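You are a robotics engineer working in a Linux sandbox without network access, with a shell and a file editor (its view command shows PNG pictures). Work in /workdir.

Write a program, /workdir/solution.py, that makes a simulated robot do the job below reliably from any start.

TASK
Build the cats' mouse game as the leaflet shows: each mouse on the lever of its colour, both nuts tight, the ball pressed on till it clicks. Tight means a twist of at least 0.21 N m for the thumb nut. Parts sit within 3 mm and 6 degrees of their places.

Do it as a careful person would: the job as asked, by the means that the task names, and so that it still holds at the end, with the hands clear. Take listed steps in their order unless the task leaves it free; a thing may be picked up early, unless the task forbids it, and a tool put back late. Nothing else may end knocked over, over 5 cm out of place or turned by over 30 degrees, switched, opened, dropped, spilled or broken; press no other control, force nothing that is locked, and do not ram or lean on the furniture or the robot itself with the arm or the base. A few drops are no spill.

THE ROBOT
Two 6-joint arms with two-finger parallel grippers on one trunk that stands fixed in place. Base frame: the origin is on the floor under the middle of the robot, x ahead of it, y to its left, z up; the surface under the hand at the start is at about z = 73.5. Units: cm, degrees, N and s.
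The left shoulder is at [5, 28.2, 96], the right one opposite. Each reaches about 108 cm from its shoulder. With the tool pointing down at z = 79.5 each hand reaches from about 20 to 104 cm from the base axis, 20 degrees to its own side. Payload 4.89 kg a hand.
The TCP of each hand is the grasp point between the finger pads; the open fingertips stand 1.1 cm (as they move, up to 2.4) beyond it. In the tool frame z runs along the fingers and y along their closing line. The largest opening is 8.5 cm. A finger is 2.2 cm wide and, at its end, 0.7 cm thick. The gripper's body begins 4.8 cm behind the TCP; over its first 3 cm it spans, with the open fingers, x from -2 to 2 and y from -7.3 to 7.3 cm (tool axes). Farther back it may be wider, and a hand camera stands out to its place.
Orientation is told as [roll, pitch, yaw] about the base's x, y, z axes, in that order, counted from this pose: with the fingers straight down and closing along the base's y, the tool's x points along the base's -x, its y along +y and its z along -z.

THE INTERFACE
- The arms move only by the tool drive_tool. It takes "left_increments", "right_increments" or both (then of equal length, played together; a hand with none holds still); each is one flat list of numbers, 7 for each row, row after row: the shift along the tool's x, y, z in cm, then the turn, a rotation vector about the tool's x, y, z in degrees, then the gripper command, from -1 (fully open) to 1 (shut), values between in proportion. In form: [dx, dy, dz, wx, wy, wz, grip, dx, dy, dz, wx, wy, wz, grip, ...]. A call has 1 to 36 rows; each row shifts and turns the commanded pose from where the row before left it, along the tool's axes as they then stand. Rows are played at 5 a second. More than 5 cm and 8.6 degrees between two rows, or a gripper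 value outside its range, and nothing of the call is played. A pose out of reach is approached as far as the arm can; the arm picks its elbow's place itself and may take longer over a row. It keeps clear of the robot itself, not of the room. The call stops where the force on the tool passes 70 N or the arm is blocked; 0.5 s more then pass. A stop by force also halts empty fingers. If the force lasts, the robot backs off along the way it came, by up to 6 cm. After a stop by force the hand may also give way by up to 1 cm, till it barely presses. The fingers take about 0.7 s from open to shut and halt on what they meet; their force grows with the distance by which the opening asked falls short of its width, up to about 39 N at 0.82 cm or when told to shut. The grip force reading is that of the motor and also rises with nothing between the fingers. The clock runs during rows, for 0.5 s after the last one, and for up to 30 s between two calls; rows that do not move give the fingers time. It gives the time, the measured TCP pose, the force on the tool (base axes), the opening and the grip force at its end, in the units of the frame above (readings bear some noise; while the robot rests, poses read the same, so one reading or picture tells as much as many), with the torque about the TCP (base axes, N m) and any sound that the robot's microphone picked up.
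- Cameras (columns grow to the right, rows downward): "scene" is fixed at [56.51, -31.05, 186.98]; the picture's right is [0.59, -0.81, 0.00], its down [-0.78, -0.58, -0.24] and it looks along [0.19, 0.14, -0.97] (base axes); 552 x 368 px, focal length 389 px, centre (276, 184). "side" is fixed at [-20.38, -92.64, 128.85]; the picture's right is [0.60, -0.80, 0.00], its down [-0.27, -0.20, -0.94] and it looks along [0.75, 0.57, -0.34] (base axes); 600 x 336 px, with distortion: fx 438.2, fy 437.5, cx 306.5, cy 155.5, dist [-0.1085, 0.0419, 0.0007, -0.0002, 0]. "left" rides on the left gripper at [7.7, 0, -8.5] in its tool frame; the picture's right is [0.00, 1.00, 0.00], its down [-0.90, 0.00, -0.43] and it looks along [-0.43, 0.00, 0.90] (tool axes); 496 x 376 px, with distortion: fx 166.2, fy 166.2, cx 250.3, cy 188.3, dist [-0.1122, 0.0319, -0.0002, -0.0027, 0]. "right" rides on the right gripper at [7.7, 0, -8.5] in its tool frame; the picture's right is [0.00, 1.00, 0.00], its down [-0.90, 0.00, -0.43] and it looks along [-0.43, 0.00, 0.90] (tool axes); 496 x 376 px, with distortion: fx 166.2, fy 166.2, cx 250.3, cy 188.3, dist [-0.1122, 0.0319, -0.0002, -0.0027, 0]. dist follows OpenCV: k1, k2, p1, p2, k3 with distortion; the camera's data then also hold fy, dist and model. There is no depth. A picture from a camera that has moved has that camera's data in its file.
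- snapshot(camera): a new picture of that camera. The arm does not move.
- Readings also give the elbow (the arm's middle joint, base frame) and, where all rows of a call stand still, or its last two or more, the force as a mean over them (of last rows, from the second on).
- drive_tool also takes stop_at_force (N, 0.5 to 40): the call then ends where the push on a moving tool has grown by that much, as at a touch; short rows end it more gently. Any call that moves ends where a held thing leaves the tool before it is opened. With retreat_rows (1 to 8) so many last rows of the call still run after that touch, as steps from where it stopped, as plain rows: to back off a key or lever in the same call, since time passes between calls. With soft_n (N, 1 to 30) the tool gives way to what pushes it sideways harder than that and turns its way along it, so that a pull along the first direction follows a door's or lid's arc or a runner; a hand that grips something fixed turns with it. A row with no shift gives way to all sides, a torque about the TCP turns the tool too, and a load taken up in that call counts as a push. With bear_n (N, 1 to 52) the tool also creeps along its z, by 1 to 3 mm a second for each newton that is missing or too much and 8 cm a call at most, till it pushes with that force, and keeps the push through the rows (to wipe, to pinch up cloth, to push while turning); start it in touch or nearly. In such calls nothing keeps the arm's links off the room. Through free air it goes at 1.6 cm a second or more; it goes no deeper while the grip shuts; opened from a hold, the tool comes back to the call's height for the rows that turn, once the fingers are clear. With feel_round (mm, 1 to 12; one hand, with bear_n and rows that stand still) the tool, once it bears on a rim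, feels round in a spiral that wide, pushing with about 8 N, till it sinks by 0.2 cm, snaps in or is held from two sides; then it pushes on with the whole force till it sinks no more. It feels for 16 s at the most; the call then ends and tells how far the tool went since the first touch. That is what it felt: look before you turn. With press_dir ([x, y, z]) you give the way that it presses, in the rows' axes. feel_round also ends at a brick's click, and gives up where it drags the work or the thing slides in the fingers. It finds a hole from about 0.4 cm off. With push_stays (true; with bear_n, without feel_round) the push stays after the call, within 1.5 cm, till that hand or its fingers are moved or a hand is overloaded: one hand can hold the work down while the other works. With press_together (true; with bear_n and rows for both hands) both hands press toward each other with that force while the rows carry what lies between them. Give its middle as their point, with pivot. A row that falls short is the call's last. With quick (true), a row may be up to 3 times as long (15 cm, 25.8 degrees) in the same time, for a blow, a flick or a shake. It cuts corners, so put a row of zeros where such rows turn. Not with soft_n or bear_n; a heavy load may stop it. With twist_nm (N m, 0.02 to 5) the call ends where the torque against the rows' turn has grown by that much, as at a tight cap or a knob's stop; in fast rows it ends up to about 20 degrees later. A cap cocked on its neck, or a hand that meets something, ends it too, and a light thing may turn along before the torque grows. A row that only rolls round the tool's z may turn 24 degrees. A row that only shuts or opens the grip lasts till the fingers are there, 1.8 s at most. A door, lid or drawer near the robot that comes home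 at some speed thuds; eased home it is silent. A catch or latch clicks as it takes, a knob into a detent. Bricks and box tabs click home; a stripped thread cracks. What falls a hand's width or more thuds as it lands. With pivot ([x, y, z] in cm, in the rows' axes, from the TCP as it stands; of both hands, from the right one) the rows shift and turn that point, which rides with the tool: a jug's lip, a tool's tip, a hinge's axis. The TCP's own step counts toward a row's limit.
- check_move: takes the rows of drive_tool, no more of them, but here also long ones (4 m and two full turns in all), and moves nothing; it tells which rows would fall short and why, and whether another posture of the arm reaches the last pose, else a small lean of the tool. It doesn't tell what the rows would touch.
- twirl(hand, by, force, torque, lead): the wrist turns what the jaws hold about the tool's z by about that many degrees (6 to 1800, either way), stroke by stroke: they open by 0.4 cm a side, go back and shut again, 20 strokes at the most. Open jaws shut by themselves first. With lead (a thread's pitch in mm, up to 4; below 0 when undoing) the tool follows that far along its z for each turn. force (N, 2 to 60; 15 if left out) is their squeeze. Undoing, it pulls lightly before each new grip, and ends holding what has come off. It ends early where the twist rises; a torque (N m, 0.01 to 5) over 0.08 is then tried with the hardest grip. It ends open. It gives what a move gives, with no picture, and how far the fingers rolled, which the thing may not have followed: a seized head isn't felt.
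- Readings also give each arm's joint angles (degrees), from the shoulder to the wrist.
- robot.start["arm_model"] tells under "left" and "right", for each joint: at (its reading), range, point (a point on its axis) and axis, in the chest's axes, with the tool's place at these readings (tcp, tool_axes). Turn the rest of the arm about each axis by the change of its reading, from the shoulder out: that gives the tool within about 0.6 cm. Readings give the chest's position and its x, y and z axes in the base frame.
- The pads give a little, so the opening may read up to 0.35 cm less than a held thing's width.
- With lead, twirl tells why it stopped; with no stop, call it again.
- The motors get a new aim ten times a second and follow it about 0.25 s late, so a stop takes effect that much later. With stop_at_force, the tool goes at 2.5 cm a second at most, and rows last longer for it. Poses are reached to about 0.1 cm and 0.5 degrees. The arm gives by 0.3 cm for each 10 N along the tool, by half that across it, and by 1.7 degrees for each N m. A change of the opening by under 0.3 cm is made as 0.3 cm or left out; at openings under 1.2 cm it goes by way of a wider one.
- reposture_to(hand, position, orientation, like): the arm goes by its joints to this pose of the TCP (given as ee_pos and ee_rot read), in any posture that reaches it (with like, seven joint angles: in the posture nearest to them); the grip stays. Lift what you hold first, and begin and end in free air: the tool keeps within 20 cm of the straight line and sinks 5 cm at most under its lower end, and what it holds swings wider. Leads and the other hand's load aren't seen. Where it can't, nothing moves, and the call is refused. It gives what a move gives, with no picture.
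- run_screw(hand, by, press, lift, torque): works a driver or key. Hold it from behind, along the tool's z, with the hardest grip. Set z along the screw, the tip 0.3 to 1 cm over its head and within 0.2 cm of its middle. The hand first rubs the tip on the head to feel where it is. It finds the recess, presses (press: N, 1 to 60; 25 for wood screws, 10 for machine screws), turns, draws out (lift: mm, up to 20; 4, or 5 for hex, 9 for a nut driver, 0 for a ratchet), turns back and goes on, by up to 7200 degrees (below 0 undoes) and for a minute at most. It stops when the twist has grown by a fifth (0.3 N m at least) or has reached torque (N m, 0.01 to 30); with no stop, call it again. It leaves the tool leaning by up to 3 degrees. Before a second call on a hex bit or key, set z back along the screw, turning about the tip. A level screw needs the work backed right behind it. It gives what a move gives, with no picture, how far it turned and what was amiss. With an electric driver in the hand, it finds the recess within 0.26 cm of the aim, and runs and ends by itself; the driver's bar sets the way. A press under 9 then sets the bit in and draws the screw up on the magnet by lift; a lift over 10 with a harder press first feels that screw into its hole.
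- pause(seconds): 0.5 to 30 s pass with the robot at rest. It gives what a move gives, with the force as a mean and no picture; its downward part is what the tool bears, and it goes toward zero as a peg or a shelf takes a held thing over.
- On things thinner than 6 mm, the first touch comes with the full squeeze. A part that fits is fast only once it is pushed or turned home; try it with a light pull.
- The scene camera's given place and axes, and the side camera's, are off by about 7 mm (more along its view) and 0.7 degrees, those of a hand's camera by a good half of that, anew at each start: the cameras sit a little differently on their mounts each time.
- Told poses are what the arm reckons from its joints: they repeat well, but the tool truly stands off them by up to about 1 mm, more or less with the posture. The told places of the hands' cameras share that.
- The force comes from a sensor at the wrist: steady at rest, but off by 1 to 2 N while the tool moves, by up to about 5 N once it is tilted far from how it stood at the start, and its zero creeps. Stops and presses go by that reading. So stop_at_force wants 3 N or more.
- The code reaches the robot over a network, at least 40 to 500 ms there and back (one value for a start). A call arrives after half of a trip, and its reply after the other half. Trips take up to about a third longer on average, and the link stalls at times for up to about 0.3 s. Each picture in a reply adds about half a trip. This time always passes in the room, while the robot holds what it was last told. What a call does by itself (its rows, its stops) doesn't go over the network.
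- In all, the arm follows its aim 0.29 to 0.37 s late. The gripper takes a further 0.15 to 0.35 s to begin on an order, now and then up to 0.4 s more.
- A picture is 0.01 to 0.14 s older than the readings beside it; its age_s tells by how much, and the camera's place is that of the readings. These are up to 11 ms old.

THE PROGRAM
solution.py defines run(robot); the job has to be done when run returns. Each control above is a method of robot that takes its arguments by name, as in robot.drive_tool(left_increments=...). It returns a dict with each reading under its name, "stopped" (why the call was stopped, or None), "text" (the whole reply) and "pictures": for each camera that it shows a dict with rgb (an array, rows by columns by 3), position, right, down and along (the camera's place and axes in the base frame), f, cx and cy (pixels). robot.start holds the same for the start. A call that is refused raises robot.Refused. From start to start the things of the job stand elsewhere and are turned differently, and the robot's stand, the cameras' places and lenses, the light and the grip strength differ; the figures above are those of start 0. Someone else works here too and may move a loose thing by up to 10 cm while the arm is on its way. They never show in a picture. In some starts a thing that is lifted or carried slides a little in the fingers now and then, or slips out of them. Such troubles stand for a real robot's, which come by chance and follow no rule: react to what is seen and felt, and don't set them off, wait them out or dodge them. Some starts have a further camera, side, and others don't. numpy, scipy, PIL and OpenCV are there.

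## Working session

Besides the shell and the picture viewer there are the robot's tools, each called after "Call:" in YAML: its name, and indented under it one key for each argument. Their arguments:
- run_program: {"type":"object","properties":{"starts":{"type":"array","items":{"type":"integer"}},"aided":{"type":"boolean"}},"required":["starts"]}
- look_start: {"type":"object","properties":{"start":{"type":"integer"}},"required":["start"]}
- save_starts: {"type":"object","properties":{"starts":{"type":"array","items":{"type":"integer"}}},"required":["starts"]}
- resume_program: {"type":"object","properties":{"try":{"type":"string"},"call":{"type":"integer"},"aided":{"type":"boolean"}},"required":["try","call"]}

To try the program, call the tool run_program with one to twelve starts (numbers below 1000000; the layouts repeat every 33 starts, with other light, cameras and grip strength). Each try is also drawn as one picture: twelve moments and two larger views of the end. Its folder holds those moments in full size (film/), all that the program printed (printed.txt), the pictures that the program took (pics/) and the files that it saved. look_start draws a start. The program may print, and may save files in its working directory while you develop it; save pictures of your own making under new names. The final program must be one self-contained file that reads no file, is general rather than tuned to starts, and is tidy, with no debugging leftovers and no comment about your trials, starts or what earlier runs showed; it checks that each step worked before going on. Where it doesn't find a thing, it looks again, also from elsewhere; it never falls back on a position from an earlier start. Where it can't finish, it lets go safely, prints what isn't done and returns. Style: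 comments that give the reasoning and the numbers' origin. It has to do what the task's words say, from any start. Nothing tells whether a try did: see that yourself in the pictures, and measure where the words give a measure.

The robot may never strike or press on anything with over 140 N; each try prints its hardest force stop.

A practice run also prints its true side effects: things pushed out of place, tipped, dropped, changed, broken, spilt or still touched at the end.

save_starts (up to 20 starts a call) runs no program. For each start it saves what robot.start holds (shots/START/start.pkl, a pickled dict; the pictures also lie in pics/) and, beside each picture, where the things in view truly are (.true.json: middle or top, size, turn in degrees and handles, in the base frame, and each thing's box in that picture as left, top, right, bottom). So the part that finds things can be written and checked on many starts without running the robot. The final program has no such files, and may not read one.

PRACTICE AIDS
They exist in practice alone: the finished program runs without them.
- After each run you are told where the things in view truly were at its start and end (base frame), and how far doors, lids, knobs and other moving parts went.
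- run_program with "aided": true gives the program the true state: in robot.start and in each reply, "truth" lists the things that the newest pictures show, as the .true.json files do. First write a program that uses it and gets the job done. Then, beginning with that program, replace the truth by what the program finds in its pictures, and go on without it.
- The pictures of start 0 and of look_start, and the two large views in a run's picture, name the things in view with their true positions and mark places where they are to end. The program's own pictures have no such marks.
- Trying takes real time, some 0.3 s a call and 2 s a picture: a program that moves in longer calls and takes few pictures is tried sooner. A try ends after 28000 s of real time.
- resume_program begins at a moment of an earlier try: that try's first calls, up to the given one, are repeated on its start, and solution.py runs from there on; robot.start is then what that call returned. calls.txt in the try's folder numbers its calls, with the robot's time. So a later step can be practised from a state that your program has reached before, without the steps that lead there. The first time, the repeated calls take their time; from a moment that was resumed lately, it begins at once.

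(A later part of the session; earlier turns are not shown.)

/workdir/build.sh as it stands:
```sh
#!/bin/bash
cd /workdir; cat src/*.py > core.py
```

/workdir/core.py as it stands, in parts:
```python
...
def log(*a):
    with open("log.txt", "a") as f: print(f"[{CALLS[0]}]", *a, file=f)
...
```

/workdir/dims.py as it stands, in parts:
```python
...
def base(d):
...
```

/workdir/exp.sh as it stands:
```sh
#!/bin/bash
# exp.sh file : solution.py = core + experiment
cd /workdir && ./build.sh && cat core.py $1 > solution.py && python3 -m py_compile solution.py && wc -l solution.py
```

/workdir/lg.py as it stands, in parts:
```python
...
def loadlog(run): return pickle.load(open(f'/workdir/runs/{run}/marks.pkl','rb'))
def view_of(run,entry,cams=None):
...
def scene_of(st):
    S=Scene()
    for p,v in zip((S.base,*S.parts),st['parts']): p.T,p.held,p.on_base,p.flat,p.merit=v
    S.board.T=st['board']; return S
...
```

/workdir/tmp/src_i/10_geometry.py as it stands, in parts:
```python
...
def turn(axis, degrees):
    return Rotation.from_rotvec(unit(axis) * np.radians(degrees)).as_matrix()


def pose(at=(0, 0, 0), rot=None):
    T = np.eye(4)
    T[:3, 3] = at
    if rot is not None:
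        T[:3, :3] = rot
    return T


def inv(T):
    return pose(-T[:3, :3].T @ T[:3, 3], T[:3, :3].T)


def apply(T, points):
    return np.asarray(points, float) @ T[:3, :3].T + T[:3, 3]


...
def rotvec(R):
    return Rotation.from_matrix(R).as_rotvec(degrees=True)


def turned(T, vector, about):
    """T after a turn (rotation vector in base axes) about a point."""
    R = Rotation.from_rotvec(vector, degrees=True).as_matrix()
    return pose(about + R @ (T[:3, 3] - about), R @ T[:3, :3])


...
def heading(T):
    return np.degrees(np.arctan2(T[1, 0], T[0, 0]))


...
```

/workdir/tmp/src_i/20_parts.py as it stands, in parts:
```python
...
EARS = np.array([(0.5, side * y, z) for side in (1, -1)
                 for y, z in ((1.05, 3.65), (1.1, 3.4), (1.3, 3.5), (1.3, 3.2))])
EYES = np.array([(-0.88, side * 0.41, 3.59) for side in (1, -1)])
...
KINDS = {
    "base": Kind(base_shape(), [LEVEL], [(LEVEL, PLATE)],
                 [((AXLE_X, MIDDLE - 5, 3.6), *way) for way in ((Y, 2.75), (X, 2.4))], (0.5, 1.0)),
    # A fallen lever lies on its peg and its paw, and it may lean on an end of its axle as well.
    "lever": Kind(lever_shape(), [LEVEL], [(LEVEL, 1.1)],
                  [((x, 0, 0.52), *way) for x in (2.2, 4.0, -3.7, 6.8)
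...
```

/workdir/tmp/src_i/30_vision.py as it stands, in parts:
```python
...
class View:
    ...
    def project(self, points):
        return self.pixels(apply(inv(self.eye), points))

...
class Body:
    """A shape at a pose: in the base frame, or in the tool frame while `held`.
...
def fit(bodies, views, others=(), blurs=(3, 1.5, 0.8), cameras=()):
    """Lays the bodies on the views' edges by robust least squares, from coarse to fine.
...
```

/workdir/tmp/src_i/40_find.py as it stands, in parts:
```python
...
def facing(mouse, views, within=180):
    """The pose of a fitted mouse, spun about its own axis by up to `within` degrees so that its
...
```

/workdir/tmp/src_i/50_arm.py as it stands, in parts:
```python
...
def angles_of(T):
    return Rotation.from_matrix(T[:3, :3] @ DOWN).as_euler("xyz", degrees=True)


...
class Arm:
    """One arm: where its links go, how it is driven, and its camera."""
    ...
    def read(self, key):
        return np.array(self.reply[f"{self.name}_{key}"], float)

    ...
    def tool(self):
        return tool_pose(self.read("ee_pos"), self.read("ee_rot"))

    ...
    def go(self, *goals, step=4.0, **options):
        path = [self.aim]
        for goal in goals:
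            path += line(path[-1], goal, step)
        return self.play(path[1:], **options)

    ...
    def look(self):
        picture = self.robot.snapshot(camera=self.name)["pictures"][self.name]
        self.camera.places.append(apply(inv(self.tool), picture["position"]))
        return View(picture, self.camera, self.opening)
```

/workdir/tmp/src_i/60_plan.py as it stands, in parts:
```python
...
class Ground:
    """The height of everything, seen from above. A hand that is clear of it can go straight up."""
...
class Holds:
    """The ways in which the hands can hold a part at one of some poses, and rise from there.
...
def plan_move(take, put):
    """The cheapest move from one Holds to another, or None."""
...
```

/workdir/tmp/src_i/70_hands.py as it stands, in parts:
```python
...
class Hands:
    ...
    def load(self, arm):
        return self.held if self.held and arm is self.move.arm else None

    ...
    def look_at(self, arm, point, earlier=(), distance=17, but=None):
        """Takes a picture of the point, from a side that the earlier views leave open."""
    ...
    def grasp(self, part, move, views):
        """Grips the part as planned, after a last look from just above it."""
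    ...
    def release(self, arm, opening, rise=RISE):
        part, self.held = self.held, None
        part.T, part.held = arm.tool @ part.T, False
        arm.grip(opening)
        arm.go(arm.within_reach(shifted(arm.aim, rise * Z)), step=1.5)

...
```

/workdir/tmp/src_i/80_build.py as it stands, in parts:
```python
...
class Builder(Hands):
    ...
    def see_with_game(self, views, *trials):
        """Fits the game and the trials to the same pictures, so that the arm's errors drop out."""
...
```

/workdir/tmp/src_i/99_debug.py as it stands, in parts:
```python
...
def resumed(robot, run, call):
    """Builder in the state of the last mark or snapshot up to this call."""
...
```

```bash
cd /workdir; cat > exp/twist.py <<'EOF'
@guarded
def run(robot):
    b, st = resumed(robot, '051_start107', 222)
    scene = b.scene
    mouse = next(p for p in scene.parts if p.name == "red mouse")
    arm = b.arms[1]; rng = np.random.default_rng(1)
    def off(T): return heading(inv(scene.base.T) @ T)
    def truth():
        r = b.robot.snapshot(camera=arm.name)
        t = [t for t in r["truth"] if t["name"] == "red mouse"]
        return t[0] if t else dict(yaw=np.nan, centre=[np.nan] * 3, tilt=np.nan)
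    grip0 = Arm.grip
    notes = []
    def grip(self, opening):
        if opening == 0 or self.asked == 0:
            t = truth(); notes.append((t["yaw"], (np.array(t["centre"]) - self.tool[:3, 3]) @ self.tool[:3, :3], self.read("ft_force") @ self.tool[:3, :3]))
            r = grip0(self, opening)
            t = truth(); notes.append((t["yaw"], (np.array(t["centre"]) - self.tool[:3, 3]) @ self.tool[:3, :3], self.read("ft_force") @ self.tool[:3, :3]))
            return r
        return grip0(self, opening)
    Arm.grip = grip
    for k in range(12):
        views = [arm.look()]
        while len(views) < 3:
            views.append(b.look_at(arm, mouse.centre, views, but=mouse))
        body = Body(mouse.shape, mouse.T, (0.2, 0.2, 0.1, 1, 1, 1), part=mouse)
        b.see_with_game(views, body)
        mouse.T = facing(body, views, 25)
        t = truth()
        log("facing", round(off(mouse.T), 1), "abs", round(heading(mouse.T), 1), "true", t["yaw"])
        holds = Holds([arm], mouse.kind, [mouse.T], Ground(scene, mouse))
        move = plan_move(holds, holds)
        notes.clear()
        b.grasp(mouse, move, views)
        twist = off(arm.tool @ mouse.T) + (6 if k % 2 == 0 else 0) * rng.choice([-1, 1])
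        before = arm.tool
        arm.go(turned(arm.aim, -twist * Z, (arm.aim @ mouse.T)[:3, 3]))
        did = rotvec(arm.tool[:3, :3] @ before[:3, :3].T)[2]
        b.release(arm, move.wide)
        mouse.missed = 0
        y = [n[0] for n in notes]
        log("RES close", y[1] - y[0], "twist err", round(y[2] - y[1] + twist, 1), "asked", round(-twist, 1), "did", round(did, 1), "open", y[3] - y[2], "after", truth()["yaw"] - y[3], "angles", angles_of(before), "wide", move.wide)
        for n in notes: log("      ", *n)
EOF
./exp.sh exp/twist.py
```

```text
2575 solution.py
```

Call:
resume_program:
  try: "051_start107"
  call: 222
  aided: true

```text
start 107: the program ran to its end; ended at 976 s after 240 calls; force stops 0; side effects: none; picture: runs/053_start107/film.png
truly, at the start (base frame, cm): beech base middle [88.7, -18.0, 83.8], turned -90.0 degrees; red lever middle [91.0, 13.8, 75.7], turned -90.0 degrees; red mouse middle [78.2, -39.4, 76.6], turned -171.0 degrees; yellow lever middle [91.0, 6.3, 75.7], turned -90.0 degrees; yellow mouse middle [74.7, 14.3, 76.6], turned -157.0 degrees; green lever middle [91.0, -42.3, 75.7], turned -90.0 degrees; green mouse middle [77.2, -51.6, 76.6], turned 178.0 degrees; blue lever middle [91.0, -49.8, 75.7], turned -90.0 degrees; blue mouse middle [78.2, 6.3, 76.6], turned -90.0 degrees; keeper bar middle [80.4, 21.1, 75.0], turned -179.0 degrees; back wall middle [97.4, -60.5, 77.1], turned -30.0 degrees; side block middle [63.4, -4.8, 76.2], turned -124.0 degrees; side block middle [63.5, 18.2, 76.2], turned -4.0 degrees; cheese lid middle [72.1, -18.6, 75.0], turned -90.0 degrees; beige sisal drum middle [79.8, 27.7, 76.3], turned 90.0 degrees; teal sisal drum middle [64.6, -40.9, 76.0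], turned -32.0 degrees
truly, at the end (base frame, cm): beech base middle [81.7, -18.2, 83.8], turned -89.0 degrees; red lever middle [79.8, -6.1, 78.6], turned -89.0 degrees; red mouse middle [86.0, -6.0, 80.7], turned -88.0 degrees; yellow lever middle [80.0, -11.2, 78.6], turned -89.0 degrees; yellow mouse middle [74.7, 14.3, 76.6], turned -157.0 degrees; green lever middle [80.0, -16.2, 78.6], turned -90.0 degrees; green mouse middle [77.2, -51.6, 76.6], turned 178.0 degrees; blue lever middle [80.0, -21.2, 78.6], turned -89.0 degrees; blue mouse middle [78.2, 6.3, 76.6], turned -90.0 degrees; keeper bar middle [78.7, -13.8, 79.7], turned 91.0 degrees; back wall middle [97.4, -60.5, 77.1], turned -30.0 degrees; side block middle [63.4, -4.8, 76.2], turned -124.0 degrees; side block middle [63.5, 18.2, 76.2], turned -4.0 degrees; cheese lid middle [77.9, -72.0, 74.1], turned -180.0 degrees; beige sisal drum middle [79.8, 27.7, 76.3], turned 90.0 degrees; teal sisal drum middle [64.5, -40.9, 76.0], turned -32.0 degrees
```

```bash
cd /workdir; cp tmp/final_i.py solution.py; cat runs/053_start107/printed.txt | head; grep -v "take\|width" runs/053_start107/log.txt | cut -c1-170
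```

```text
[228] facing -2.1 abs -2.0 true -89.0
[242] RES close -2.0 twist err 0.2 asked 6.8 did 6.7 open 0.0 after 0.0 angles [ 0.1 -3.9 74.2] wide 4.300000000000001
[242]        -89.0 [-0.09 -0.11  0.53] [-0.93 -0.14  0.66]
[242]        -91.0 [-0.07 -0.01  0.46] [-0.75 -0.2   0.55]
[242]        -84.0 [-0.06 -0.02  0.48] [-0.85 -0.57  0.76]
[242]        -84.0 [-0.06 -0.02  0.56] [-0.89 -0.56  0.16]
[248] facing 2.9 abs 2.9 true -84.0
[262] RES close -3.0 twist err -0.1 asked -3.9 did -3.5 open 0.0 after 0.0 angles [-0.1  1.2 78.9] wide 4.300000000000001
[262]        -84.0 [ 0.08 -0.11  0.64] [-0.96 -0.22  0.08]
[262]        -87.0 [-0.03 -0.08  0.66] [-0.8  -0.45 -0.02]
[262]        -91.0 [-0.03 -0.08  0.66] [-0.37 -0.21 -0.01]
[262]        -91.0 [-0.03 -0.08  0.67] [-0.63 -0.04  0.09]
[268] facing -4.7 abs -4.6 true -91.0
[282] RES close -3.0 twist err 0.7 asked -2.7 did -2.7 open 0.0 after 0.0 angles [ 0.3  0.4 86.7] wide 4.300000000000001
[282]        -91.0 [ 0.08 -0.12  0.54] [-0.73 -0.46  0.09]
[282]        -94.0 [-0.02 -0.06  0.46] [-0.67 -2.96 -0.82]
[282]        -96.0 [-0.02 -0.07  0.56] [-0.87 -0.61 -0.21]
[282]        -96.0 [-0.02 -0.06  0.56] [-0.83 -0.22  0.09]
[288] facing -8.9 abs -9.0 true -96.0
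[302] RES close -1.0 twist err 0.3 asked 8.7 did 8.3 open 1.0 after 0.0 angles [ 0.5  0.5 81.3] wide 4.300000000000001
[302]        -96.0 [ 0.03 -0.14  0.66] [-0.55 -0.32 -0.01]
[302]        -97.0 [ 0.04 -0.02  0.58] [-0.54 -0.93 -0.31]
[302]        -88.0 [ 0.02 -0.03  0.61] [-0.02 -3.7  -0.71]
[302]        -87.0 [ 0.07 -0.13  0.62] [-0.7  -0.5   0.19]
[308] facing 0.5 abs 0.6 true -87.0
[322] RES close -10.0 twist err 0.6 asked 5.4 did 5.5 open 0.0 after 0.0 angles [-0.2  1.1 75.7] wide 4.300000000000001
[322]        -87.0 [ 0.02 -0.11  0.63] [-0.6  -0.36 -0.61]
[322]        -97.0 [-0.18 -0.03  0.66] [-0.39 -1.96 -0.6 ]
[322]        -91.0 [-0.18 -0.02  0.56] [-0.78 -1.8  -0.01]
[322]        -91.0 [-0.16 -0.05  0.63] [-0.79 -0.48  0.19]
[328] facing -2.9 abs -2.8 true -91.0
[342] RES close 3.0 twist err 0.3 asked 3.7 did 3.7 open 0.0 after 0.0 angles [-0.2  0.9 86.4] wide 4.300000000000001
[342]        -91.0 [ 0.12 -0.12  0.59] [-0.84 -0.65 -0.01]
[342]        -88.0 [ 0.21 -0.07  0.53] [-0.09 -3.1  -0.59]
[342]        -84.0 [ 0.21 -0.08  0.54] [ 0.02 -4.6  -0.68]
[342]        -84.0 [ 0.23 -0.11  0.6 ] [-0.5  -0.6   0.19]
[348] facing 4.9 abs 5.1 true -84.0
[362] RES close -5.0 twist err 0.1 asked -10.1 did -10.0 open 0.0 after 0.0 angles [-0.3  1.6 79.3] wide 4.300000000000001
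[362]        -84.0 [ 0.1  -0.19  0.63] [-0.62 -0.6  -0.12]
[362]        -89.0 [-0.01 -0.02  0.65] [-0.67 -3.23 -1.3 ]
[362]        -99.0 [ 0.   -0.04  0.56] [-1.67 -3.64 -1.04]
[362]        -99.0 [-0.01 -0.02  0.56] [-1.09 -0.34 -0.13]
[368] facing -11.0 abs -10.7 true -99.0
[382] RES close 0.0 twist err -0.1 asked 11.1 did 10.9 open 0.0 after 0.0 angles [-0.4  1.6 79.2] wide 4.300000000000001
[382]        -99.0 [ 0.08 -0.02  0.64] [-1.01 -0.52 -0.32]
[382]        -99.0 [ 0.07 -0.02  0.65] [-0.85 -0.76 -0.32]
[382]        -88.0 [ 0.06 -0.01  0.65] [-1.07 -1.71 -0.82]
[382]        -88.0 [ 0.06 -0.01  0.65] [-0.98 -0.7  -0.62]
[388] facing -0.2 abs 0.1 true -88.0
[402] RES close 0.0 twist err 0.4 asked 6.6 did 6.7 open 0.0 after 0.0 angles [-0.   1.2 89.7] wide 4.300000000000001
[402]        -88.0 [ 0.02 -0.03  0.73] [-0.49 -0.8  -0.51]
[402]        -88.0 [ 0.02 -0.03  0.75] [-0.49 -0.6  -0.41]
[402]        -81.0 [ 0.02 -0.03  0.75] [-0.78 -0.99 -0.52]
[402]        -81.0 [ 0.02 -0.03  0.75] [-0.69 -1.08  0.19]
[408] facing 7.1 abs 7.4 true -81.0
[422] RES close 0.0 twist err 0.7 asked -6.7 did -6.4 open 0.0 after 0.0 angles [-0.3  0.9 82. ] wide 4.300000000000001
[422]        -81.0 [-0.02 -0.05  0.64] [-0.93 -0.88 -0.01]
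[422]        -81.0 [-0.03 -0.03  0.67] [-0.54 -1.04 -0.4 ]
[422]        -87.0 [-0.02 -0.04  0.67] [-1.11 -0.33 -0.22]
[422]        -87.0 [-0.03 -0.03  0.67] [-1.12 -0.75 -0.21]
[428] facing 1.2 abs 1.6 true -87.0
[442] RES close 1.0 twist err -0.1 asked -5.9 did -5.7 open 0.0 after 0.0 angles [-0.3  0.6 90.3] wide 4.300000000000001
[442]        -87.0 [-0.02 -0.04  0.55] [-0.9 -0.9 -0. ]
[442]        -86.0 [-0.02 -0.04  0.58] [-0.59 -1.01 -0.4 ]
[442]        -92.0 [-0.03 -0.04  0.58] [-0.68 -0.84  0.1 ]
[442]        -92.0 [-0.03 -0.03  0.58] [-0.66 -0.64  0.2 ]
[448] facing -3.8 abs -3.4 true -92.0
[462] RES close -1.0 twist err 0.8 asked 4.2 did 4.2 open 0.0 after 0.0 angles [ 0.1  1.3 86.2] wide 4.300000000000001
[462]        -92.0 [ 0.01 -0.17  0.67] [-1.13 -0.53 -0.13]
[462]        -93.0 [ 0.02 -0.08  0.6 ] [-0.84 -3.85 -0.83]
[462]        -88.0 [ 0.03 -0.08  0.6 ] [-0.04 -3.6  -1.5 ]
[462]        -88.0 [ 0.09 -0.18  0.59] [-0.49 -1.1  -0.21]
```

```bash
cd /workdir; grep "width" runs/053_start107/log.txt | cut -c1-140; cat lg.py; sed -n 1,60p src/30_vision.py; cat tmp/v8.py | head -40
```

```text
[236]    width 2.68 2.7 off [ 0.03  0.01 -0.04] [ 0.07 -0.35  0.23] F [ 0.4  0.7 -0.5] None
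[256]    width 2.68 2.7 off [ 0.04  0.01 -0.01] [ 0.02 -0.25 -0.  ] F [0.6 0.7 0. ] None
[276]    width 2.68 2.7 off [ 0.05  0.05 -0.01] [ 0.   -0.36  0.33] F [3.  0.5 0.8] None
[296]    width 2.68 2.7 off [0.01 0.05 0.  ] [0.05 0.   0.27] F [1.  0.4 0.3] None
[316]    width 2.64 2.7 off [-0.    0.02  0.03] [ 0.14 -0.05  0.12] F [ 2.  -0.1  0.6] None
[336]    width 2.64 2.7 off [ 0.05  0.03 -0.01] [-0.02  0.03  0.2 ] F [ 3.1 -0.1  0.6] None
[356]    width 2.68 2.7 off [0.03 0.02 0.02] [-0.13 -0.39  0.22] F [3.3 0.1 1.3] None
[376]    width 2.68 2.7 off [0.03 0.08 0.04] [-0.09 -0.13 -0.12] F [0.9 0.7 0.3] None
[396]    width 2.68 2.7 off [-0.03  0.06  0.02] [ 0.04  0.07 -0.38] F [0.6 0.5 0.4] None
[416]    width 2.68 2.7 off [-0.04  0.07 -0.05] [-0.15 -0.06 -0.39] F [1.1 0.4 0.4] None
[436]    width 2.64 2.7 off [-0.01  0.07 -0.02] [-0.01 -0.06 -0.32] F [1.  0.6 0.4] None
[456]    width 2.68 2.7 off [-0.01  0.02  0.08] [ 0.08  0.04 -0.39] F [3.9 0.6 0.8] None
import pickle,sys
from core import *
np.set_printoptions(precision=2,suppress=True,linewidth=220)
def loadlog(run): return pickle.load(open(f'/workdir/runs/{run}/marks.pkl','rb'))
def view_of(run,entry,cams=None):
    n,_,k,e=entry; p=dict(e['picture']); p['rgb']=cv2.imread(f'/workdir/runs/{run}/views/{n}.png')[:,:,::-1].copy()
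    a=e['state']['arms'][0 if k['camera']=='left' else 1]
    if cams is not None and k['camera'] in cams: c=cams[k['camera']]
    else:
        c=Camera(); c.error=a[2].copy(); c.woods=[a[3]]*9 if a[3] is not None else []
        if cams is not None: cams[k['camera']]=c
    pl=e['state'].get('places',[None,None])[0 if k['camera']=='left' else 1]
    c.places=[pl if pl is not None else (7.532,0.017,-8.17) if run.endswith('start14') and k['camera']=='right' else (7.68,0.01,-8.425)]
    v=View(p,c,e['opening']); v.n=n; v.hand=k['camera']; v.state=e['state']; v.truth=e.get('truth'); return v
def getviews(run,ns):
    M,L=loadlog(run); D={l[0]:l for l in L}; cams={}
    return [view_of(run,D[n],cams) for n in ns]
def scene_of(st):
    S=Scene()
    for p,v in zip((S.base,*S.parts),st['parts']): p.T,p.held,p.on_base,p.flat,p.merit=v
    S.board.T=st['board']; return S
if __name__=='__main__':
    M,L=loadlog(sys.argv[1]); a,b=int(sys.argv[2]),int(sys.argv[3])
    for n,name,k,e in L:
        if a<=n<=b:
            if name=='snapshot': print(n,'snap',k['camera']); continue
            h=k.get('hand') or ('left' if 'left_increments' in k else 'right'); rows=np.reshape(k.get(h+'_increments',[0]*7),(-1,7))
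            print(n,name[:5],h[0],len(rows),rows[:,:6].sum(0),{x:y for x,y in k.items() if 'incr' not in x},f"t{e['time']:.1f}",np.array(e[h+'_ee_pos']),np.array(e[h+'_ee_rot']),'w',e[h+'_width'],'F',np.array(e[h+'_ft_force']),(e['stopped'] or '')[:int(sys.argv[4]) if len(sys.argv)>4 else 0],e.get('sound',''))


# ----------------------------------------------------------------------------------------------
# Vision: shapes are laid on the edges in the hand cameras' pictures.
# ----------------------------------------------------------------------------------------------

# The camera in the tool frame, as the task gives it.
MOUNT = pose((7.7, 0, -8.5), turn(Y, -25.48) @ turn(Z, 90))


class Camera:
    """A hand's camera. places are its told places in the tool frame. It truly sits about 4 mm and
    0.4 degrees off the told mount; error holds that."""

    def __init__(self):
        self.error, self.places, self.woods = np.zeros(6), [], []

    @property
    def offset(self):
        return pose(self.error[:3], Rotation.from_rotvec(self.error[3:], True).as_matrix())


class View:
    """One picture of a hand camera, with the tool's pose and opening at that time."""

    def __init__(self, picture, camera, opening):
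        self.camera, self.opening = camera, opening
        axes = np.array([picture["right"], picture["down"], picture["along"]], float).T
        told = pose(picture["position"], Rotation.from_matrix(axes).as_matrix())
        # The camera's told pose is less noisy than the tool's, so the tool's is taken from it.
        self.mount = pose(np.median(camera.places, axis=0), MOUNT[:3, :3])
        self.tool = told @ inv(self.mount)
        self.error = np.zeros(6)  # the arm's own error at this pose
        self.focal = np.array([picture["f"], picture.get("fy", picture["f"])])
        self.centre = np.array([picture["cx"], picture["cy"]])
        self.dist = np.array(picture.get("dist", np.zeros(5)), float)
        self.rgb = np.asarray(picture["rgb"])
        self.size = np.array(self.rgb.shape[1::-1])
        # Brightness and two colour differences. Colour counts for more: shadows have none.
        mix = np.array([[0.33, 0.33, 0.33], [1.1, -1.1, 0], [0.4, 0.4, -0.8]], np.float32)
        self.tones = cv2.transform(self.rgb.astype(np.float32), mix)
        self.clear = np.ones(self.rgb.shape[:2], np.float32)  # where the hand is not in the way
        for corners in gripper(opening).corners:
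            hull = cv2.convexHull(self.pixels(apply(inv(self.mount), corners)).astype(np.int32))
            cv2.fillConvexPoly(self.clear, hull, 0)
        self.clear = cv2.erode(self.clear, np.ones((9, 9)), borderValue=0)
        # Most of the work area is bare wood: it tells the exposure and the camera's colour cast.
        logs = cv2.transform(np.log(self.rgb.astype(np.float32) + 8),
                             np.array([[1, -1, 0], [0, 1, -1], [1 / 3] * 3], np.float32))
        spots = self.project(np.mgrid[66:101, -55:56, 74:75].reshape(3, -1).T)
        spots = spots[sample(self.clear, spots) > 0.5]
        if len(spots) > 100 or not camera.woods:
            camera.woods.append(np.median(sample(logs, spots), axis=0))
        wood = camera.woods[-1]
        self.colours = logs - np.r_[np.median(camera.woods, axis=0)[:2], wood[2]].astype(np.float32)

    @property
    def true_tool(self):
        return shifted(turned(self.tool, self.error[3:], self.tool[:3, 3]), self.error[:3])

import sys,glob,re; sys.path.insert(0,'/workdir')
from lg import *
cases=pickle.load(open('tmp/facecases.pkl','rb')); rows=[]
for k in map(int,sys.argv[1:]):
    run,col,val,tr,T,V=cases[k]; ims=[]
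    for v in V:
        b=Body(KINDS['mouse'].shape,T,(0.15,0.15,0.05,.01,.01,.01)); fit([b],[v],(),(1.5,1,.7))
        c=v.project(apply(b.T,(0,0,3.2))); x,y=(c-24).astype(int); s=5
        im=cv2.resize(v.rgb[y:y+48,x:x+48],None,fx=s,fy=s,interpolation=cv2.INTER_CUBIC).copy()
        for P in (EARS,EYES,np.array([[0,0,4.6]])):
            for p in v.project(apply(b.T,P)): cv2.circle(im,tuple(np.round((p-(x,y)+.5)*s-.5).astype(int)),1,(0,255,255),-1)
        ims.append(im)
    print(k,run,col,val,tr); rows.append(np.hstack(ims))
cv2.imwrite('tmp/mice.png',np.vstack([np.hstack(rows[i:i+2]) for i in range(0,len(rows),2)])[:,:,::-1])
```

```bash
cd /workdir; ./build.sh; cat > tmp/tw1.py <<'EOF'
import sys; sys.path.insert(0,'/workdir')
from lg import *
run='053_start107'
M,L=loadlog(run)
snaps=[l for l in L if l[1]=='snapshot' and l[0]>222]
# gripped snapshots: opening < 3
ims=[]
for i,l in enumerate(snaps):
    if l[3]['opening']<3 and snaps[i-1][3]['opening']>3:
        out=[]; row=[]
        for e in (snaps[i-1],l,snaps[i+1],snaps[i+2]):
            v=view_of(run,e); t=[t for t in e[3]['truth'] if t['name']=='red mouse'][0]
            T=pose(np.array(t['centre'])-(0,0,2.25),turn(Z,t['yaw']+90-2))
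            b=Body(KINDS['mouse'].shape,T,(0.2,0.2,0.2,1,1,1)); fit([b],[v],(),(2,1.5,1))
            F=facing(b,[v],25)
            out.append(round(heading(F)-(t['yaw']+90),1))
            c=v.project(apply(b.T,(0,0,3.2))); x,y=(c-50).astype(int); s=3
            im=cv2.resize(v.rgb[y:y+100,x:x+100],None,fx=s,fy=s,interpolation=cv2.INTER_CUBIC).copy()
            for P in (EARS,EYES,np.array([[0,0,4.6]])):
                for p in v.project(apply(F,P)): cv2.circle(im,tuple(np.round((p-(x,y)+.5)*s-.5).astype(int)),1,(0,255,255),-1)
            row.append(im)
        ims.append(np.hstack(row[:2]))
        print(l[0],out,round(b.support,2))
cv2.imwrite('tmp/mice.png',np.vstack([np.hstack(ims[i:i+2]) for i in range(0,6,2)])[:,:,::-1])
EOF
python3 tmp/tw1.py
```

```text
236 [np.float64(-4.0), np.float64(-4.0), np.float64(-5.0), np.float64(-3.0)] 0.91
256 [np.float64(-1.0), np.float64(-7.0), np.float64(-8.0), np.float64(0.0)] 0.74
276 [np.float64(-2.0), np.float64(-3.0), np.float64(-7.0), np.float64(-2.0)] 0.75
296 [np.float64(0.0), np.float64(-7.0), np.float64(-2.0), np.float64(-2.0)] 0.9
316 [np.float64(-2.0), np.float64(-2.0), np.float64(-10.0), np.float64(-4.0)] 0.78
336 [np.float64(-2.0), np.float64(-9.0), np.float64(7.0), np.float64(5.0)] 0.8
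356 [np.float64(-3.0), np.float64(-10.0), np.float64(-10.0), np.float64(-2.0)] 0.71
376 [np.float64(-2.0), np.float64(-7.0), np.float64(0.0), np.float64(-2.0)] 0.89
396 [np.float64(-2.0), np.float64(-0.0), np.float64(7.0), np.float64(-3.0)] 0.9
416 [np.float64(-2.0), np.float64(-7.0), np.float64(-0.0), np.float64(-2.0)] 0.73
436 [np.float64(-2.0), np.float64(-2.0), np.float64(-7.0), np.float64(-7.0)] 0.76
456 [np.float64(-1.0), np.float64(-6.0), np.float64(-2.0), np.float64(-2.0)] 0.86
```

```bash
cd /workdir; sed -n 1,260p src/60_plan.py
```

```text
# ----------------------------------------------------------------------------------------------
# Planning: which hand takes a part how, so that it can also put it where it is to go.
# ----------------------------------------------------------------------------------------------

RISE = 5.0  # this far over its hold on a loose part the hand is clear of it


def surface(corners, step):
    """Points about a step apart all over a convex solid."""
    points = [corners]
    for a, b, c in corners[ConvexHull(corners).simplices]:
        n = int(max(np.linalg.norm(v) for v in (a - b, b - c, c - a)) / step * 1.5) + 1
        points.append([(i * a + j * b + (n - i - j) * c) / n
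                       for i in range(n + 1) for j in range(n + 1 - i)])
    points = np.vstack(points)
    kept = np.unique(np.round(points / step), axis=0, return_index=True)[1]
    return np.r_[corners, points[kept]]


@lru_cache(maxsize=None)
def hand_points(opening):
    """Points on the fingers, and on the rest of the hand."""
    solids = gripper(opening).corners + HAND_BACK.corners
    return (np.vstack([surface(c, 0.35) for c in solids[:2]]),
            np.vstack([surface(c, 1.0) for c in solids[2:]]))


class Ground:
    """The height of everything, seen from above. A hand that is clear of it can go straight up."""

    CELL, LOW, HIGH = 0.2, np.array((36, -96)), np.array((128, 92))

    def __init__(self, scene, *but, extra=()):
        self.grid = floor_grid(self.LOW, self.HIGH, self.CELL)
        # The leaflet, the tallest thing at the back, is 27 high.
        self.top = np.where(scene.at_back(self.grid), TABLE + 28, scene.floor(self.grid))
        self.scene, self.top, self.widened = scene, self.top.astype(np.float32), {}
        for body in (*scene.bodies(*but), *extra):
            if not body.held:
                self.add(body)

    def cells(self, points):
        cells = np.round((points[..., :2] - self.LOW) / self.CELL).astype(int)
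        return tuple(np.moveaxis(np.clip(cells, 0, np.array(self.top.shape) - 1), -1, 0))

    def add(self, body):
        for (planes, _, _), corners in zip(body.shape.solids, body.shape.corners):
            i, j = self.cells(apply(body.T, corners))
            window = np.s_[i.min():i.max() + 1, j.min():j.max() + 1]
            normals = planes[:, :3] @ body.T[:3, :3].T
            room = 0.05 - planes[:, 3] - (self.grid[window] - body.T[:3, 3]) @ normals.T
            limit = room / (normals[:, 2] + 1e-9)
            rising = normals[:, 2] + 1e-9 > 0
            top, bottom = limit[..., rising].min(-1), limit[..., ~rising].max(-1)
            self.top[window] = np.maximum(self.top[window], np.where(top > bottom, top - 0.05, 0))

    def highest(self, points, within):
        if within not in self.widened:
            size = 2 * round(abs(within) / self.CELL) + 1
            form = cv2.getStructuringElement(cv2.MORPH_ELLIPSE if size < 12 else cv2.MORPH_RECT,
                                             (size, size))
            self.widened[within] = (cv2.dilate if within > 0 else cv2.erode)(self.top, form)
        return self.widened[within][self.cells(points)]

    def gap(self, points, within):
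        """How far the points can sink before they meet what lies within that distance of them."""
        return np.min(points[:, 2] - self.highest(points, within))

    def lack(self, points):
        """How much higher the points have to be to travel. A loose part may be anywhere by now,
        and none is over 5.6 high."""
        return max(1 - self.gap(points, 2.4), BOARD + 6.6 - points[:, 2].min())

    def room(self, arm, tool, opening, wary=0.0):
        """How far the hand can sink, keeping 0.1 cm under the fingers and 0.6 under the rest."""
        fingers, rest = hand_points(round(opening, 1))
        rest, links = apply(tool, rest), np.array(arm.posture(tool)[2])
        if self.scene.past_side(np.r_[rest, links + 5 * Y]) > 0:  # the links are 5 in radius
            return -99
        return min(self.gap(apply(tool, fingers), 0.2 + wary) - 0.1,
                   self.gap(rest, 0.8 + wary) - 0.6, self.gap(links, 5) - 5.5)


@lru_cache(maxsize=None)
def grips_of(kind):
    """Tool poses in the part's frame, with the widths there and a cost for a hold that is
    shallow, far from the middle or from underneath."""
    tools, widths, costs = [], [], []
    for point, closing, width in kind.grips:
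        for side, tilt, depth, aside in product((closing, -closing), range(-180, 180, 5),
                                                kind.depths, kind.sides):
            along = turn(side, tilt) @ (X if closing[2] else -Z)
            R = np.array([np.cross(side, along), side, along]).T
            tools.append(pose(point - R @ (aside, 0, finger_reach(width) - depth), R))
            widths.append(width)
            costs.append(0.8 * (max(kind.depths) - depth) / np.ptp(kind.depths)
                         + 2 * (depth == THIN[0])  # so shallow, the pads may ride up the bevel
                         + 0.4 * np.linalg.norm(np.subtract(point, kind.grips[0][0]))
                         + 3 * abs(aside) + (along[2] > 0.51))
    return np.array(tools), np.array(widths), np.array(costs)


def depth_in_hand(points, tool, opening):
    return max(depth_in(points, Body(shape, tool)).max() for shape in (gripper(opening), HAND_BACK))


@lru_cache(maxsize=None)
def fits(kind, g):
    """Whether in grip g nothing but the pads touches the part."""
    tools, widths, _ = grips_of(kind)
    return depth_in_hand(kind.shape.cloud, tools[g], widths[g] + 0.2) < 0.1


class Holds:
    """The ways in which the hands can hold a part at one of some poses, and rise from there.

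    Fingers close level, or nearly so, with room to spare. If need be, `daring` also allows holds
    that close on a slope or come very near other things. `coaxial` allows only those in which a
    roll of the hand turns the part about its own axis.
    """

    def __init__(self, arms, kind, poses, ground, rise=RISE, coaxial=False, daring=False):
        self.arms, self.kind, self.ground, self.checked = arms, kind, ground, {}
        self.grips, self.widths, _ = grips_of(kind)
        # How much wider than the part the hand opens, its added margin, and what that costs.
        self.openings = [(1.6, 0.4, 0), (1.2, 0, 0.4), (0.6, 0, 1)] + [(0.4, -0.15, 2)] * daring
        self.poses = np.reshape(np.array(poses)[:, None] @ kind.same, (-1, 4, 4))
        self.tools = self.poses[:, None] @ self.grips
        tilt = np.degrees(np.arccos(np.clip(-self.tools[..., 2, 2], -1, 1)))
        yaw = np.degrees(np.arctan2(-self.tools[..., 0, 1], self.tools[..., 1, 1]))
        usable = ((tilt < 56) & (abs(yaw) < 170)
                  & (abs(self.tools[..., 2, 1]) < (0.75 if daring else 0.26)))
        if coaxial:
            usable &= abs(self.grips[:, :2, 2:]).max((1, 2)) < 0.01
        tools = self.tools[usable]
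        raised = tools + pose(rise * Z) - np.eye(4)
        self.costs = np.full((len(arms), *usable.shape), np.inf)
        for costs, arm in zip(self.costs, arms):
            stretch, roll, _ = arm.posture(tools)
            stretch = np.maximum(stretch, arm.posture(raised)[0])
            cost = (tilt[usable] / 40 + (roll / 150) ** 2 + 25 * np.maximum(stretch - 0.965, 0)
                    + 6 * abs(tools[:, 2, 1]))
            for T in arm.shunned:
                unlike = np.sum(((tools - T)[:, :3] / (0.5, 0.5, 0.5, 3)) ** 2, (1, 2))
                cost += 1.5 * np.exp(-unlike)
            costs[usable] = np.where((stretch < STRETCH) & (abs(roll) < 160), cost, np.inf)
        self.bounds = self.costs.min(1)

    def hands(self):
        """The arms that have any hold here."""
        return [arm for a, arm in enumerate(self.arms)
                if any(self.best(a, g)[0] < np.inf for g in np.argsort(self.bounds[a]))]

    def best(self, a, g):
        """For arm a and grip g: the cost, the part's pose and the opening to come or go with."""
        if (a, g) not in self.checked:
            best, arm, width = (np.inf, None, None), self.arms[a], self.widths[g]
            for k in np.argsort(self.costs[a, :, g]):
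                cost, tool = self.costs[a, k, g], self.tools[k, g]
                if cost >= best[0] or not fits(self.kind, g):
                    break
                if self.ground.room(arm, tool, width, self.openings[-1][1]) < 0:
                    continue
                for spare, wary, penalty in self.openings:
                    if (cost + penalty < best[0]
                            and self.ground.room(arm, tool, width + spare, wary) >= 0):
                        best = cost + penalty, self.poses[k], width + spare
            self.checked[a, g] = best
        return self.checked[a, g]

    def choices(self, a):
        """Those of arm a's holds that differ clearly: grip, cost, the part's pose, opening."""
        shallow, found = grips_of(self.kind)[2], {}
        for g in np.argsort(self.bounds[a] + shallow):
            rough = tuple(np.round(self.grips[g][:3] / (0.3, 0.3, 0.3, 3)).ravel())
            cost, *rest = (np.inf,) if rough in found else self.best(a, g)
            if cost < np.inf:
                found[rough] = g, cost + shallow[g], *rest
        return list(found.values())


# wide and release are the openings at start and goal; `then` is a move of the other hand, which
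# takes the part over at the goal.
Move = namedtuple("Move", "cost arm grip width start wide goal release then", defaults=[None])


def plan_move(take, put):
    """The cheapest move from one Holds to another, or None."""
    shallow = grips_of(take.kind)[2]
    bounds, best = take.bounds + put.bounds + shallow, None
    for a, g in zip(*np.unravel_index(np.argsort(bounds, axis=None), bounds.shape)):
        if bounds[a, g] >= (best.cost if best else np.inf):
            break
        end = put.best(a, g)
        if end[0] < np.inf:
            start = take.best(a, g)
            cost = start[0] + end[0] + shallow[g]
            if cost < (best.cost if best else np.inf):
                best = Move(cost, take.arms[a], take.grips[g], take.widths[g], *start[1:], *end[1:])
    return best


def free_spots(scene, ground, part, rest):
    """For each spot where the part can rest so: its poses there, and how crowded they are."""
    spots = scene.board.T[:3, 3] + np.mgrid[-20:18:2.0, -64:65:2.0, 0:1].reshape(3, -1).T
    spots[:, 2] = scene.floor(spots)
    poses = np.array([pose(rot=turn(Z, yaw)) @ rest for yaw in part.kind.yaws(rest, 15)])
    crowding = []
    for T in poses:
        points = apply(T, part.shape.cloud[::3]) + spots[:, None]
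        free = ((ground.highest(points, 1.6).max(1) < spots[:, 2] + 0.1)
                & (ground.highest(points, -1.0).min(1) > spots[:, 2] - 0.1)
                & (ground.highest(points, -3.0).min(1) > TABLE - 0.1))
        crowded = sum(ground.highest(points, r).max(1) > BOARD + 0.3 for r in (3, 4.5, 6))
        crowding.append(np.where(free, crowded, np.inf))
    return [(pose(spot) @ poses[row == row.min()], row.min())
            for spot, row in zip(spots, np.transpose(crowding)) if row.min() < np.inf]


def best_spots(spots, arm):
    """The poses at the spots, those first that are roomy and well within the arm's reach."""
    def drawback(spot):
        place = spot[0][0, :3, 3]
        return spot[1] + abs(place[1]) / 30 + 25 * max(arm.posture(pose(place, DOWN))[0], 0.9)

    return [poses for poses, _ in sorted(spots, key=drawback)]


def plan_rest(scene, ground, part, take, onward=None):
    """The best move that stands the part upright on a free spot, if at all possible on one from
    which it can go on to the Holds `onward`. Failing that, it is laid where it can be stood up."""
    upright, *others = (rest for rest, _ in part.rests)
    move = plan_spot(scene, ground, part, upright, take, onward)
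    if not move and part.kind.long:
        move = plan_handover(scene, ground, part, take)
    spots = [] if move or part.kind.long else free_spots(scene, ground, part, upright)
    onward = Holds(take.arms, part.kind, np.vstack(
        [best_spots(spots, arm)[0] for arm in take.arms]), ground) if spots else None
    for rest in others:
        move = move or plan_spot(scene, ground, part, rest, take, onward)
    return move


def plan_spot(scene, ground, part, rest, take, onward):
    spots, crews = free_spots(scene, ground, part, rest), [h.hands() for h in (take, onward) if h]
    if not spots or not all(crews):
        return None
    places = np.array([poses[0][:3, 3] for poses, _ in spots])
    aim = np.mean([h.poses[0, :3, 3] for h in (take, onward) if h], axis=0)
    drawback = (np.linalg.norm(places - aim, axis=1) / 30 + 4 * scene.peril(part, places)
                + [0.8 * crowded for _, crowded in spots])
    # The spots are tried in the order of a rough guess, with the hand straight down on them.
    tools = np.array([pose(place + 3 * Z, DOWN) for place in places])
    guess = drawback + sum(25 * np.maximum(np.min([arm.posture(tools)[0] for arm in crew], 0), 0.96)
                           for crew in crews)
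    at, best = partial(Holds, take.arms, part.kind, ground=ground), None
    for count in range(20):
        k = np.argmin(guess)
        guess += 1.5 * (np.linalg.norm(places - places[k], axis=1) < 7)
        here = at(spots[k][0])
```

```bash
cd /workdir; cat ed.py; grep -n "coaxial" src/*.py; sed -n 74,84p runs/051_start107/log.txt | cut -c1-170; cat > tmp/tw2.py <<'EOF'
import sys,glob; sys.path.insert(0,'/workdir')
from lg import *
start=pickle.load(open('shots/0/start.pkl','rb'))
class R: pass
r=R(); r.start=start
for run in sorted(glob.glob('runs/051_*')):
    run=run[5:]; M,L=loadlog(run); keys=sorted(M)
    for n in keys:
        m=M[n]
        if m['name']!='hover' or m['step'][0]!='mouse': continue
        nxt=[k for k in keys if k>n and M[k]['name']=='step'][0]
        S=scene_of(M[nxt]); S.built=[S.parts[k] for k in M[nxt]['built']]
        mouse=next(p for p in S.parts if p.name==m['step'][1]+' mouse')
        arm=Arm(r,m['arm'])
        h=Holds([arm],mouse.kind,[mouse.T],Ground(S,mouse)); free=plan_move(h,h)
        h=Holds([arm],mouse.kind,[mouse.T],Ground(S,mouse))
        h.costs[...,abs(h.grips[:,1,1])<0.99]=np.inf; h.bounds=h.costs.min(1); mv=plan_move(h,h)
        f=lambda mv: mv and (round(mv.cost,2),angles_of(mv.start@mv.grip).round(),round(mv.wide,1),mv.grip[2,3].round(2))
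        print(run,mouse.colour,m['arm'],f(free),f(mv))
EOF
python3 tmp/tw2.py
```

```text
def sub(f,*pairs):
    f='/workdir/src/'+f; s=open(f).read()
    for a,b in pairs:
        assert s.count(a)>=1,(f,a); s=s.replace(a,b)
    open(f,'w').write(s)
def cut(f,start,end,new):
    f='/workdir/src/'+f; s=open(f).read(); i=s.index(start); j=s.index(end,i+1) if end else len(s)
    open(f,'w').write(s[:i]+new+s[j:])
src/60_plan.py:118:    that close on a slope or come very near other things. `coaxial` allows only those in which a
src/60_plan.py:122:    def __init__(self, arms, kind, poses, ground, rise=RISE, coaxial=False, daring=False):
src/60_plan.py:133:        if coaxial:
src/80_build.py:238:                        step.entry + HOVER, coaxial=step.sort == "nut")
src/80_build.py:283:        holds = Holds(self.arms, part.kind, [part.T], Ground(scene, part), coaxial=True)
[227] holds yellow mouse [74.66 14.28 76.74] [-7.06 32.35  2.32] merit 0.80 lean 0 flat True
[227] plan yellow mouse [74.66 14.28 76.74] merit 0.80 lean 0 flat True 0.2
[233] take yellow mouse right angles [-0.18  0.09  8.  ] shift [-0.1   0.04  0.01] 2.0deg merit 0.92
[236]    width 2.68 2.7 off [-0.01  0.06  0.05] [-0.02  0.39 -0.2 ] F [0.5 0.8 0. ] None
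[236]    draw in [ 7.14 -5.48  1.57] 1.01 1.39
[239]    line up [ 0.13 -0.03 -1.63] [ 0.33 -0.07 -0.03] held [-0.01 -0.   -0.03] [-0.    0.32  0.  ] base 0.04 [-0.09  0.07 -0.03] sup [0.77 0.84 0.78]
[241]    line up [-0.01  0.01  0.03] [ 0.41 -0.1  -0.01] held [ 0.    0.   -0.03] [-0.01  0.41 -0.  ] base 0.04 [-0.07  0.07 -0.03] sup [0.76 0.8  0.77]
[243]    lower 4 [ 0.03 -0.    0.12] F [0.5 0.7 0.6] M [-0.1   0.07  0.  ] True
[250]    facing yellow -3.1 0.76 [-2, -4, -6]
[251]    seated [ 0.07 -0.03  0.21] [-0.01 -0.76  0.08] off 0.24 sup 0.85 0.72 base [ 81.62 -18.14  74.3 ] [ 0.55 -0.07 -0.07]
[251] ===== step ('mouse', 'green') t=629
051_start100 red left (np.float64(0.48), array([ -1.,  -1., -75.]), np.float64(4.3), np.float64(2.81)) None
051_start100 yellow left (np.float64(0.32), array([ -0.,  -0., -75.]), np.float64(4.3), np.float64(2.81)) (np.float64(2.22), array([ -0., -10.,  -0.]), np.float64(3.9), np.float64(3.48))
051_start100 green right (np.float64(0.49), array([-1.,  1., 75.]), np.float64(4.3), np.float64(2.81)) (np.float64(2.63), array([ -1., -15.,   0.]), np.float64(3.9), np.float64(3.44))
051_start100 blue left (np.float64(1.48), array([  0., -21., -91.]), np.float64(4.3), np.float64(2.73)) None
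051_start101 red right (np.float64(1.03), array([ -1., -10.,  75.]), np.float64(4.3), np.float64(2.79)) (np.float64(5.27), array([ -1., -46.,   1.]), np.float64(3.3), np.float64(2.92))
051_start101 yellow right (np.float64(0.52), array([-1., -1., 60.]), np.float64(4.3), np.float64(2.81)) (np.float64(2.26), array([  0., -12.,  -0.]), np.float64(3.9), np.float64(3.48))
051_start101 green right (np.float64(0.46), array([-1., -1., 75.]), np.float64(4.3), np.float64(2.81)) (np.float64(2.81), array([  1., -26.,  -0.]), np.float64(3.9), np.float64(3.05))
051_start101 blue left (np.float64(0.72), array([  1.,  -6., -75.]), np.float64(4.3), np.float64(2.8)) None
051_start102 red right (np.float64(0.77), array([-1.,  0., 90.]), np.float64(4.3), np.float64(2.81)) (np.float64(3.94), array([ -0., -46.,  -0.]), np.float64(3.9), np.float64(2.92))
051_start102 yellow right (np.float64(0.25), array([-0.,  0., 60.]), np.float64(4.3), np.float64(2.81)) (np.float64(1.74), array([-0., -0., -0.]), np.float64(3.9), np.float64(3.51))
051_start102 green right (np.float64(0.42), array([-0.,  1., 75.]), np.float64(4.3), np.float64(2.81)) (np.float64(3.06), array([ -1., -25.,   0.]), np.float64(3.9), np.float64(3.32))
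051_start102 blue right (np.float64(0.48), array([ 0.,  0., 75.]), np.float64(4.3), np.float64(2.81)) (np.float64(5.31), array([  0., -50.,  -0.]), np.float64(3.3), np.float64(2.79))
051_start103 red right (np.float64(1.16), array([ -1., -19.,  60.]), np.float64(4.3), np.float64(2.73)) None
051_start103 yellow left (np.float64(0.65), array([  1.,   4., -60.]), np.float64(4.3), np.float64(2.8)) (np.float64(1.72), array([-0., -1., -0.]), np.float64(3.9), np.float64(3.51))
051_start103 green right (np.float64(0.47), array([-0., -4., 60.]), np.float64(4.3), np.float64(2.8)) (np.float64(3.04), array([ -1., -25.,   0.]), np.float64(3.9), np.float64(3.32))
051_start103 blue left (np.float64(0.53), array([  0.,  -4., -75.]), np.float64(4.3), np.float64(2.8)) (np.float64(5.28), array([  1., -45.,  -1.]), np.float64(3.3), np.float64(2.92))
051_start104 red right (np.float64(0.53), array([ 0.,  0., 90.]), np.float64(4.3), np.float64(2.81)) None
051_start104 yellow left (np.float64(2.49), array([  0., -30.,  15.]), np.float64(3.9), np.float64(2.63)) (np.float64(2.73), array([  0., -20.,  -0.]), np.float64(3.9), np.float64(3.39))
051_start104 green right (np.float64(0.56), array([-1.,  1., 75.]), np.float64(4.3), np.float64(2.81)) (np.float64(3.12), array([ -1., -25.,   1.]), np.float64(3.9), np.float64(3.32))
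051_start104 blue right None None
051_start104 blue right (np.float64(0.44), array([ 0., -0., 75.]), np.float64(4.3), np.float64(2.81)) (np.float64(5.35), array([  0., -50.,  -0.]), np.float64(3.3), np.float64(2.79))
051_start105 red right (np.float64(0.41), array([-0., -1., 74.]), np.float64(4.3), np.float64(2.81)) (np.float64(3.98), array([  1., -45.,  -1.]), np.float64(3.9), np.float64(2.92))
051_start105 yellow left (np.float64(3.27), array([  0., -25., -91.]), np.float64(4.3), np.float64(3.05)) (np.float64(4.12), array([  0., -25.,  -1.]), np.float64(3.3), np.float64(3.32))
051_start105 green right (np.float64(0.32), array([-0.,  1., 59.]), np.float64(4.3), np.float64(2.81)) (np.float64(1.99), array([-1.,  5., -1.]), np.float64(3.9), np.float64(3.5))
051_start105 blue right (np.float64(0.62), array([-1., -1., 74.]), np.float64(4.3), np.float64(2.81)) (np.float64(5.19), array([  1., -46.,  -1.]), np.float64(3.3), np.float64(2.92))
051_start106 red right (np.float64(0.62), array([-0.,  1., 90.]), np.float64(4.3), np.float64(2.81)) None
051_start106 yellow left (np.float64(2.51), array([ -1., -20.,   0.]), np.float64(3.9), np.float64(3.11)) (np.float64(2.51), array([ -1., -20.,   0.]), np.float64(3.9), np.float64(3.11))
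051_start106 green right (np.float64(0.52), array([-0.,  1., 75.]), np.float64(4.3), np.float64(2.81)) (np.float64(2.81), array([ -1., -20.,   0.]), np.float64(3.9), np.float64(3.39))
051_start106 blue right (np.float64(0.48), array([ 0., -0., 75.]), np.float64(4.3), np.float64(2.81)) None
051_start107 red right (np.float64(0.36), array([ 0.,  1., 75.]), np.float64(4.3), np.float64(2.81)) (np.float64(4.0), array([ -1., -45.,   1.]), np.float64(3.9), np.float64(2.92))
051_start107 yellow right (np.float64(0.54), array([-1., -1., 75.]), np.float64(4.3), np.float64(2.81)) (np.float64(2.97), array([ 1., -1.,  0.]), np.float64(3.3), np.float64(3.51))
051_start107 green right (np.float64(0.44), array([ 0.,  1., 75.]), np.float64(4.3), np.float64(2.81)) (np.float64(3.5), array([ -1., -35.,   1.]), np.float64(3.9), np.float64(3.15))
051_start107 blue right (np.float64(0.53), array([ 0., -0., 75.]), np.float64(4.3), np.float64(2.81)) (np.float64(5.09), array([  0., -45.,  -0.]), np.float64(3.3), np.float64(2.92))
051_start108 red left (np.float64(0.42), array([  0.,  -1., -75.]), np.float64(4.3), np.float64(2.81)) None
051_start108 yellow left (np.float64(0.35), array([  0.,  -1., -75.]), np.float64(4.3), np.float64(2.81)) (np.float64(2.61), array([-1., 10., -0.]), np.float64(3.9), np.float64(3.48))
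051_start108 green right (np.float64(0.46), array([-1.,  1., 75.]), np.float64(4.3), np.float64(2.81)) (np.float64(2.89), array([ -1., -20.,   0.]), np.float64(3.9), np.float64(3.39))
051_start108 blue left (np.float64(0.55), array([ -0.,  -6., -75.]), np.float64(4.3), np.float64(2.8)) None
051_start99 red right (np.float64(0.57), array([-0.,  1., 90.]), np.float64(4.3), np.float64(2.81)) None
051_start99 yellow right (np.float64(0.25), array([-0., -1., 60.]), np.float64(4.3), np.float64(2.81)) (np.float64(1.73), array([ 0., -0., -0.]), np.float64(3.9), np.float64(3.51))
051_start99 green right (np.float64(0.45), array([-0.,  1., 75.]), np.float64(4.3), np.float64(2.81)) (np.float64(2.99), array([ -1., -25.,   0.]), np.float64(3.9), np.float64(3.32))
051_start99 blue right (np.float64(0.49), array([-0., -1., 75.]), np.float64(4.3), np.float64(2.81)) None
```

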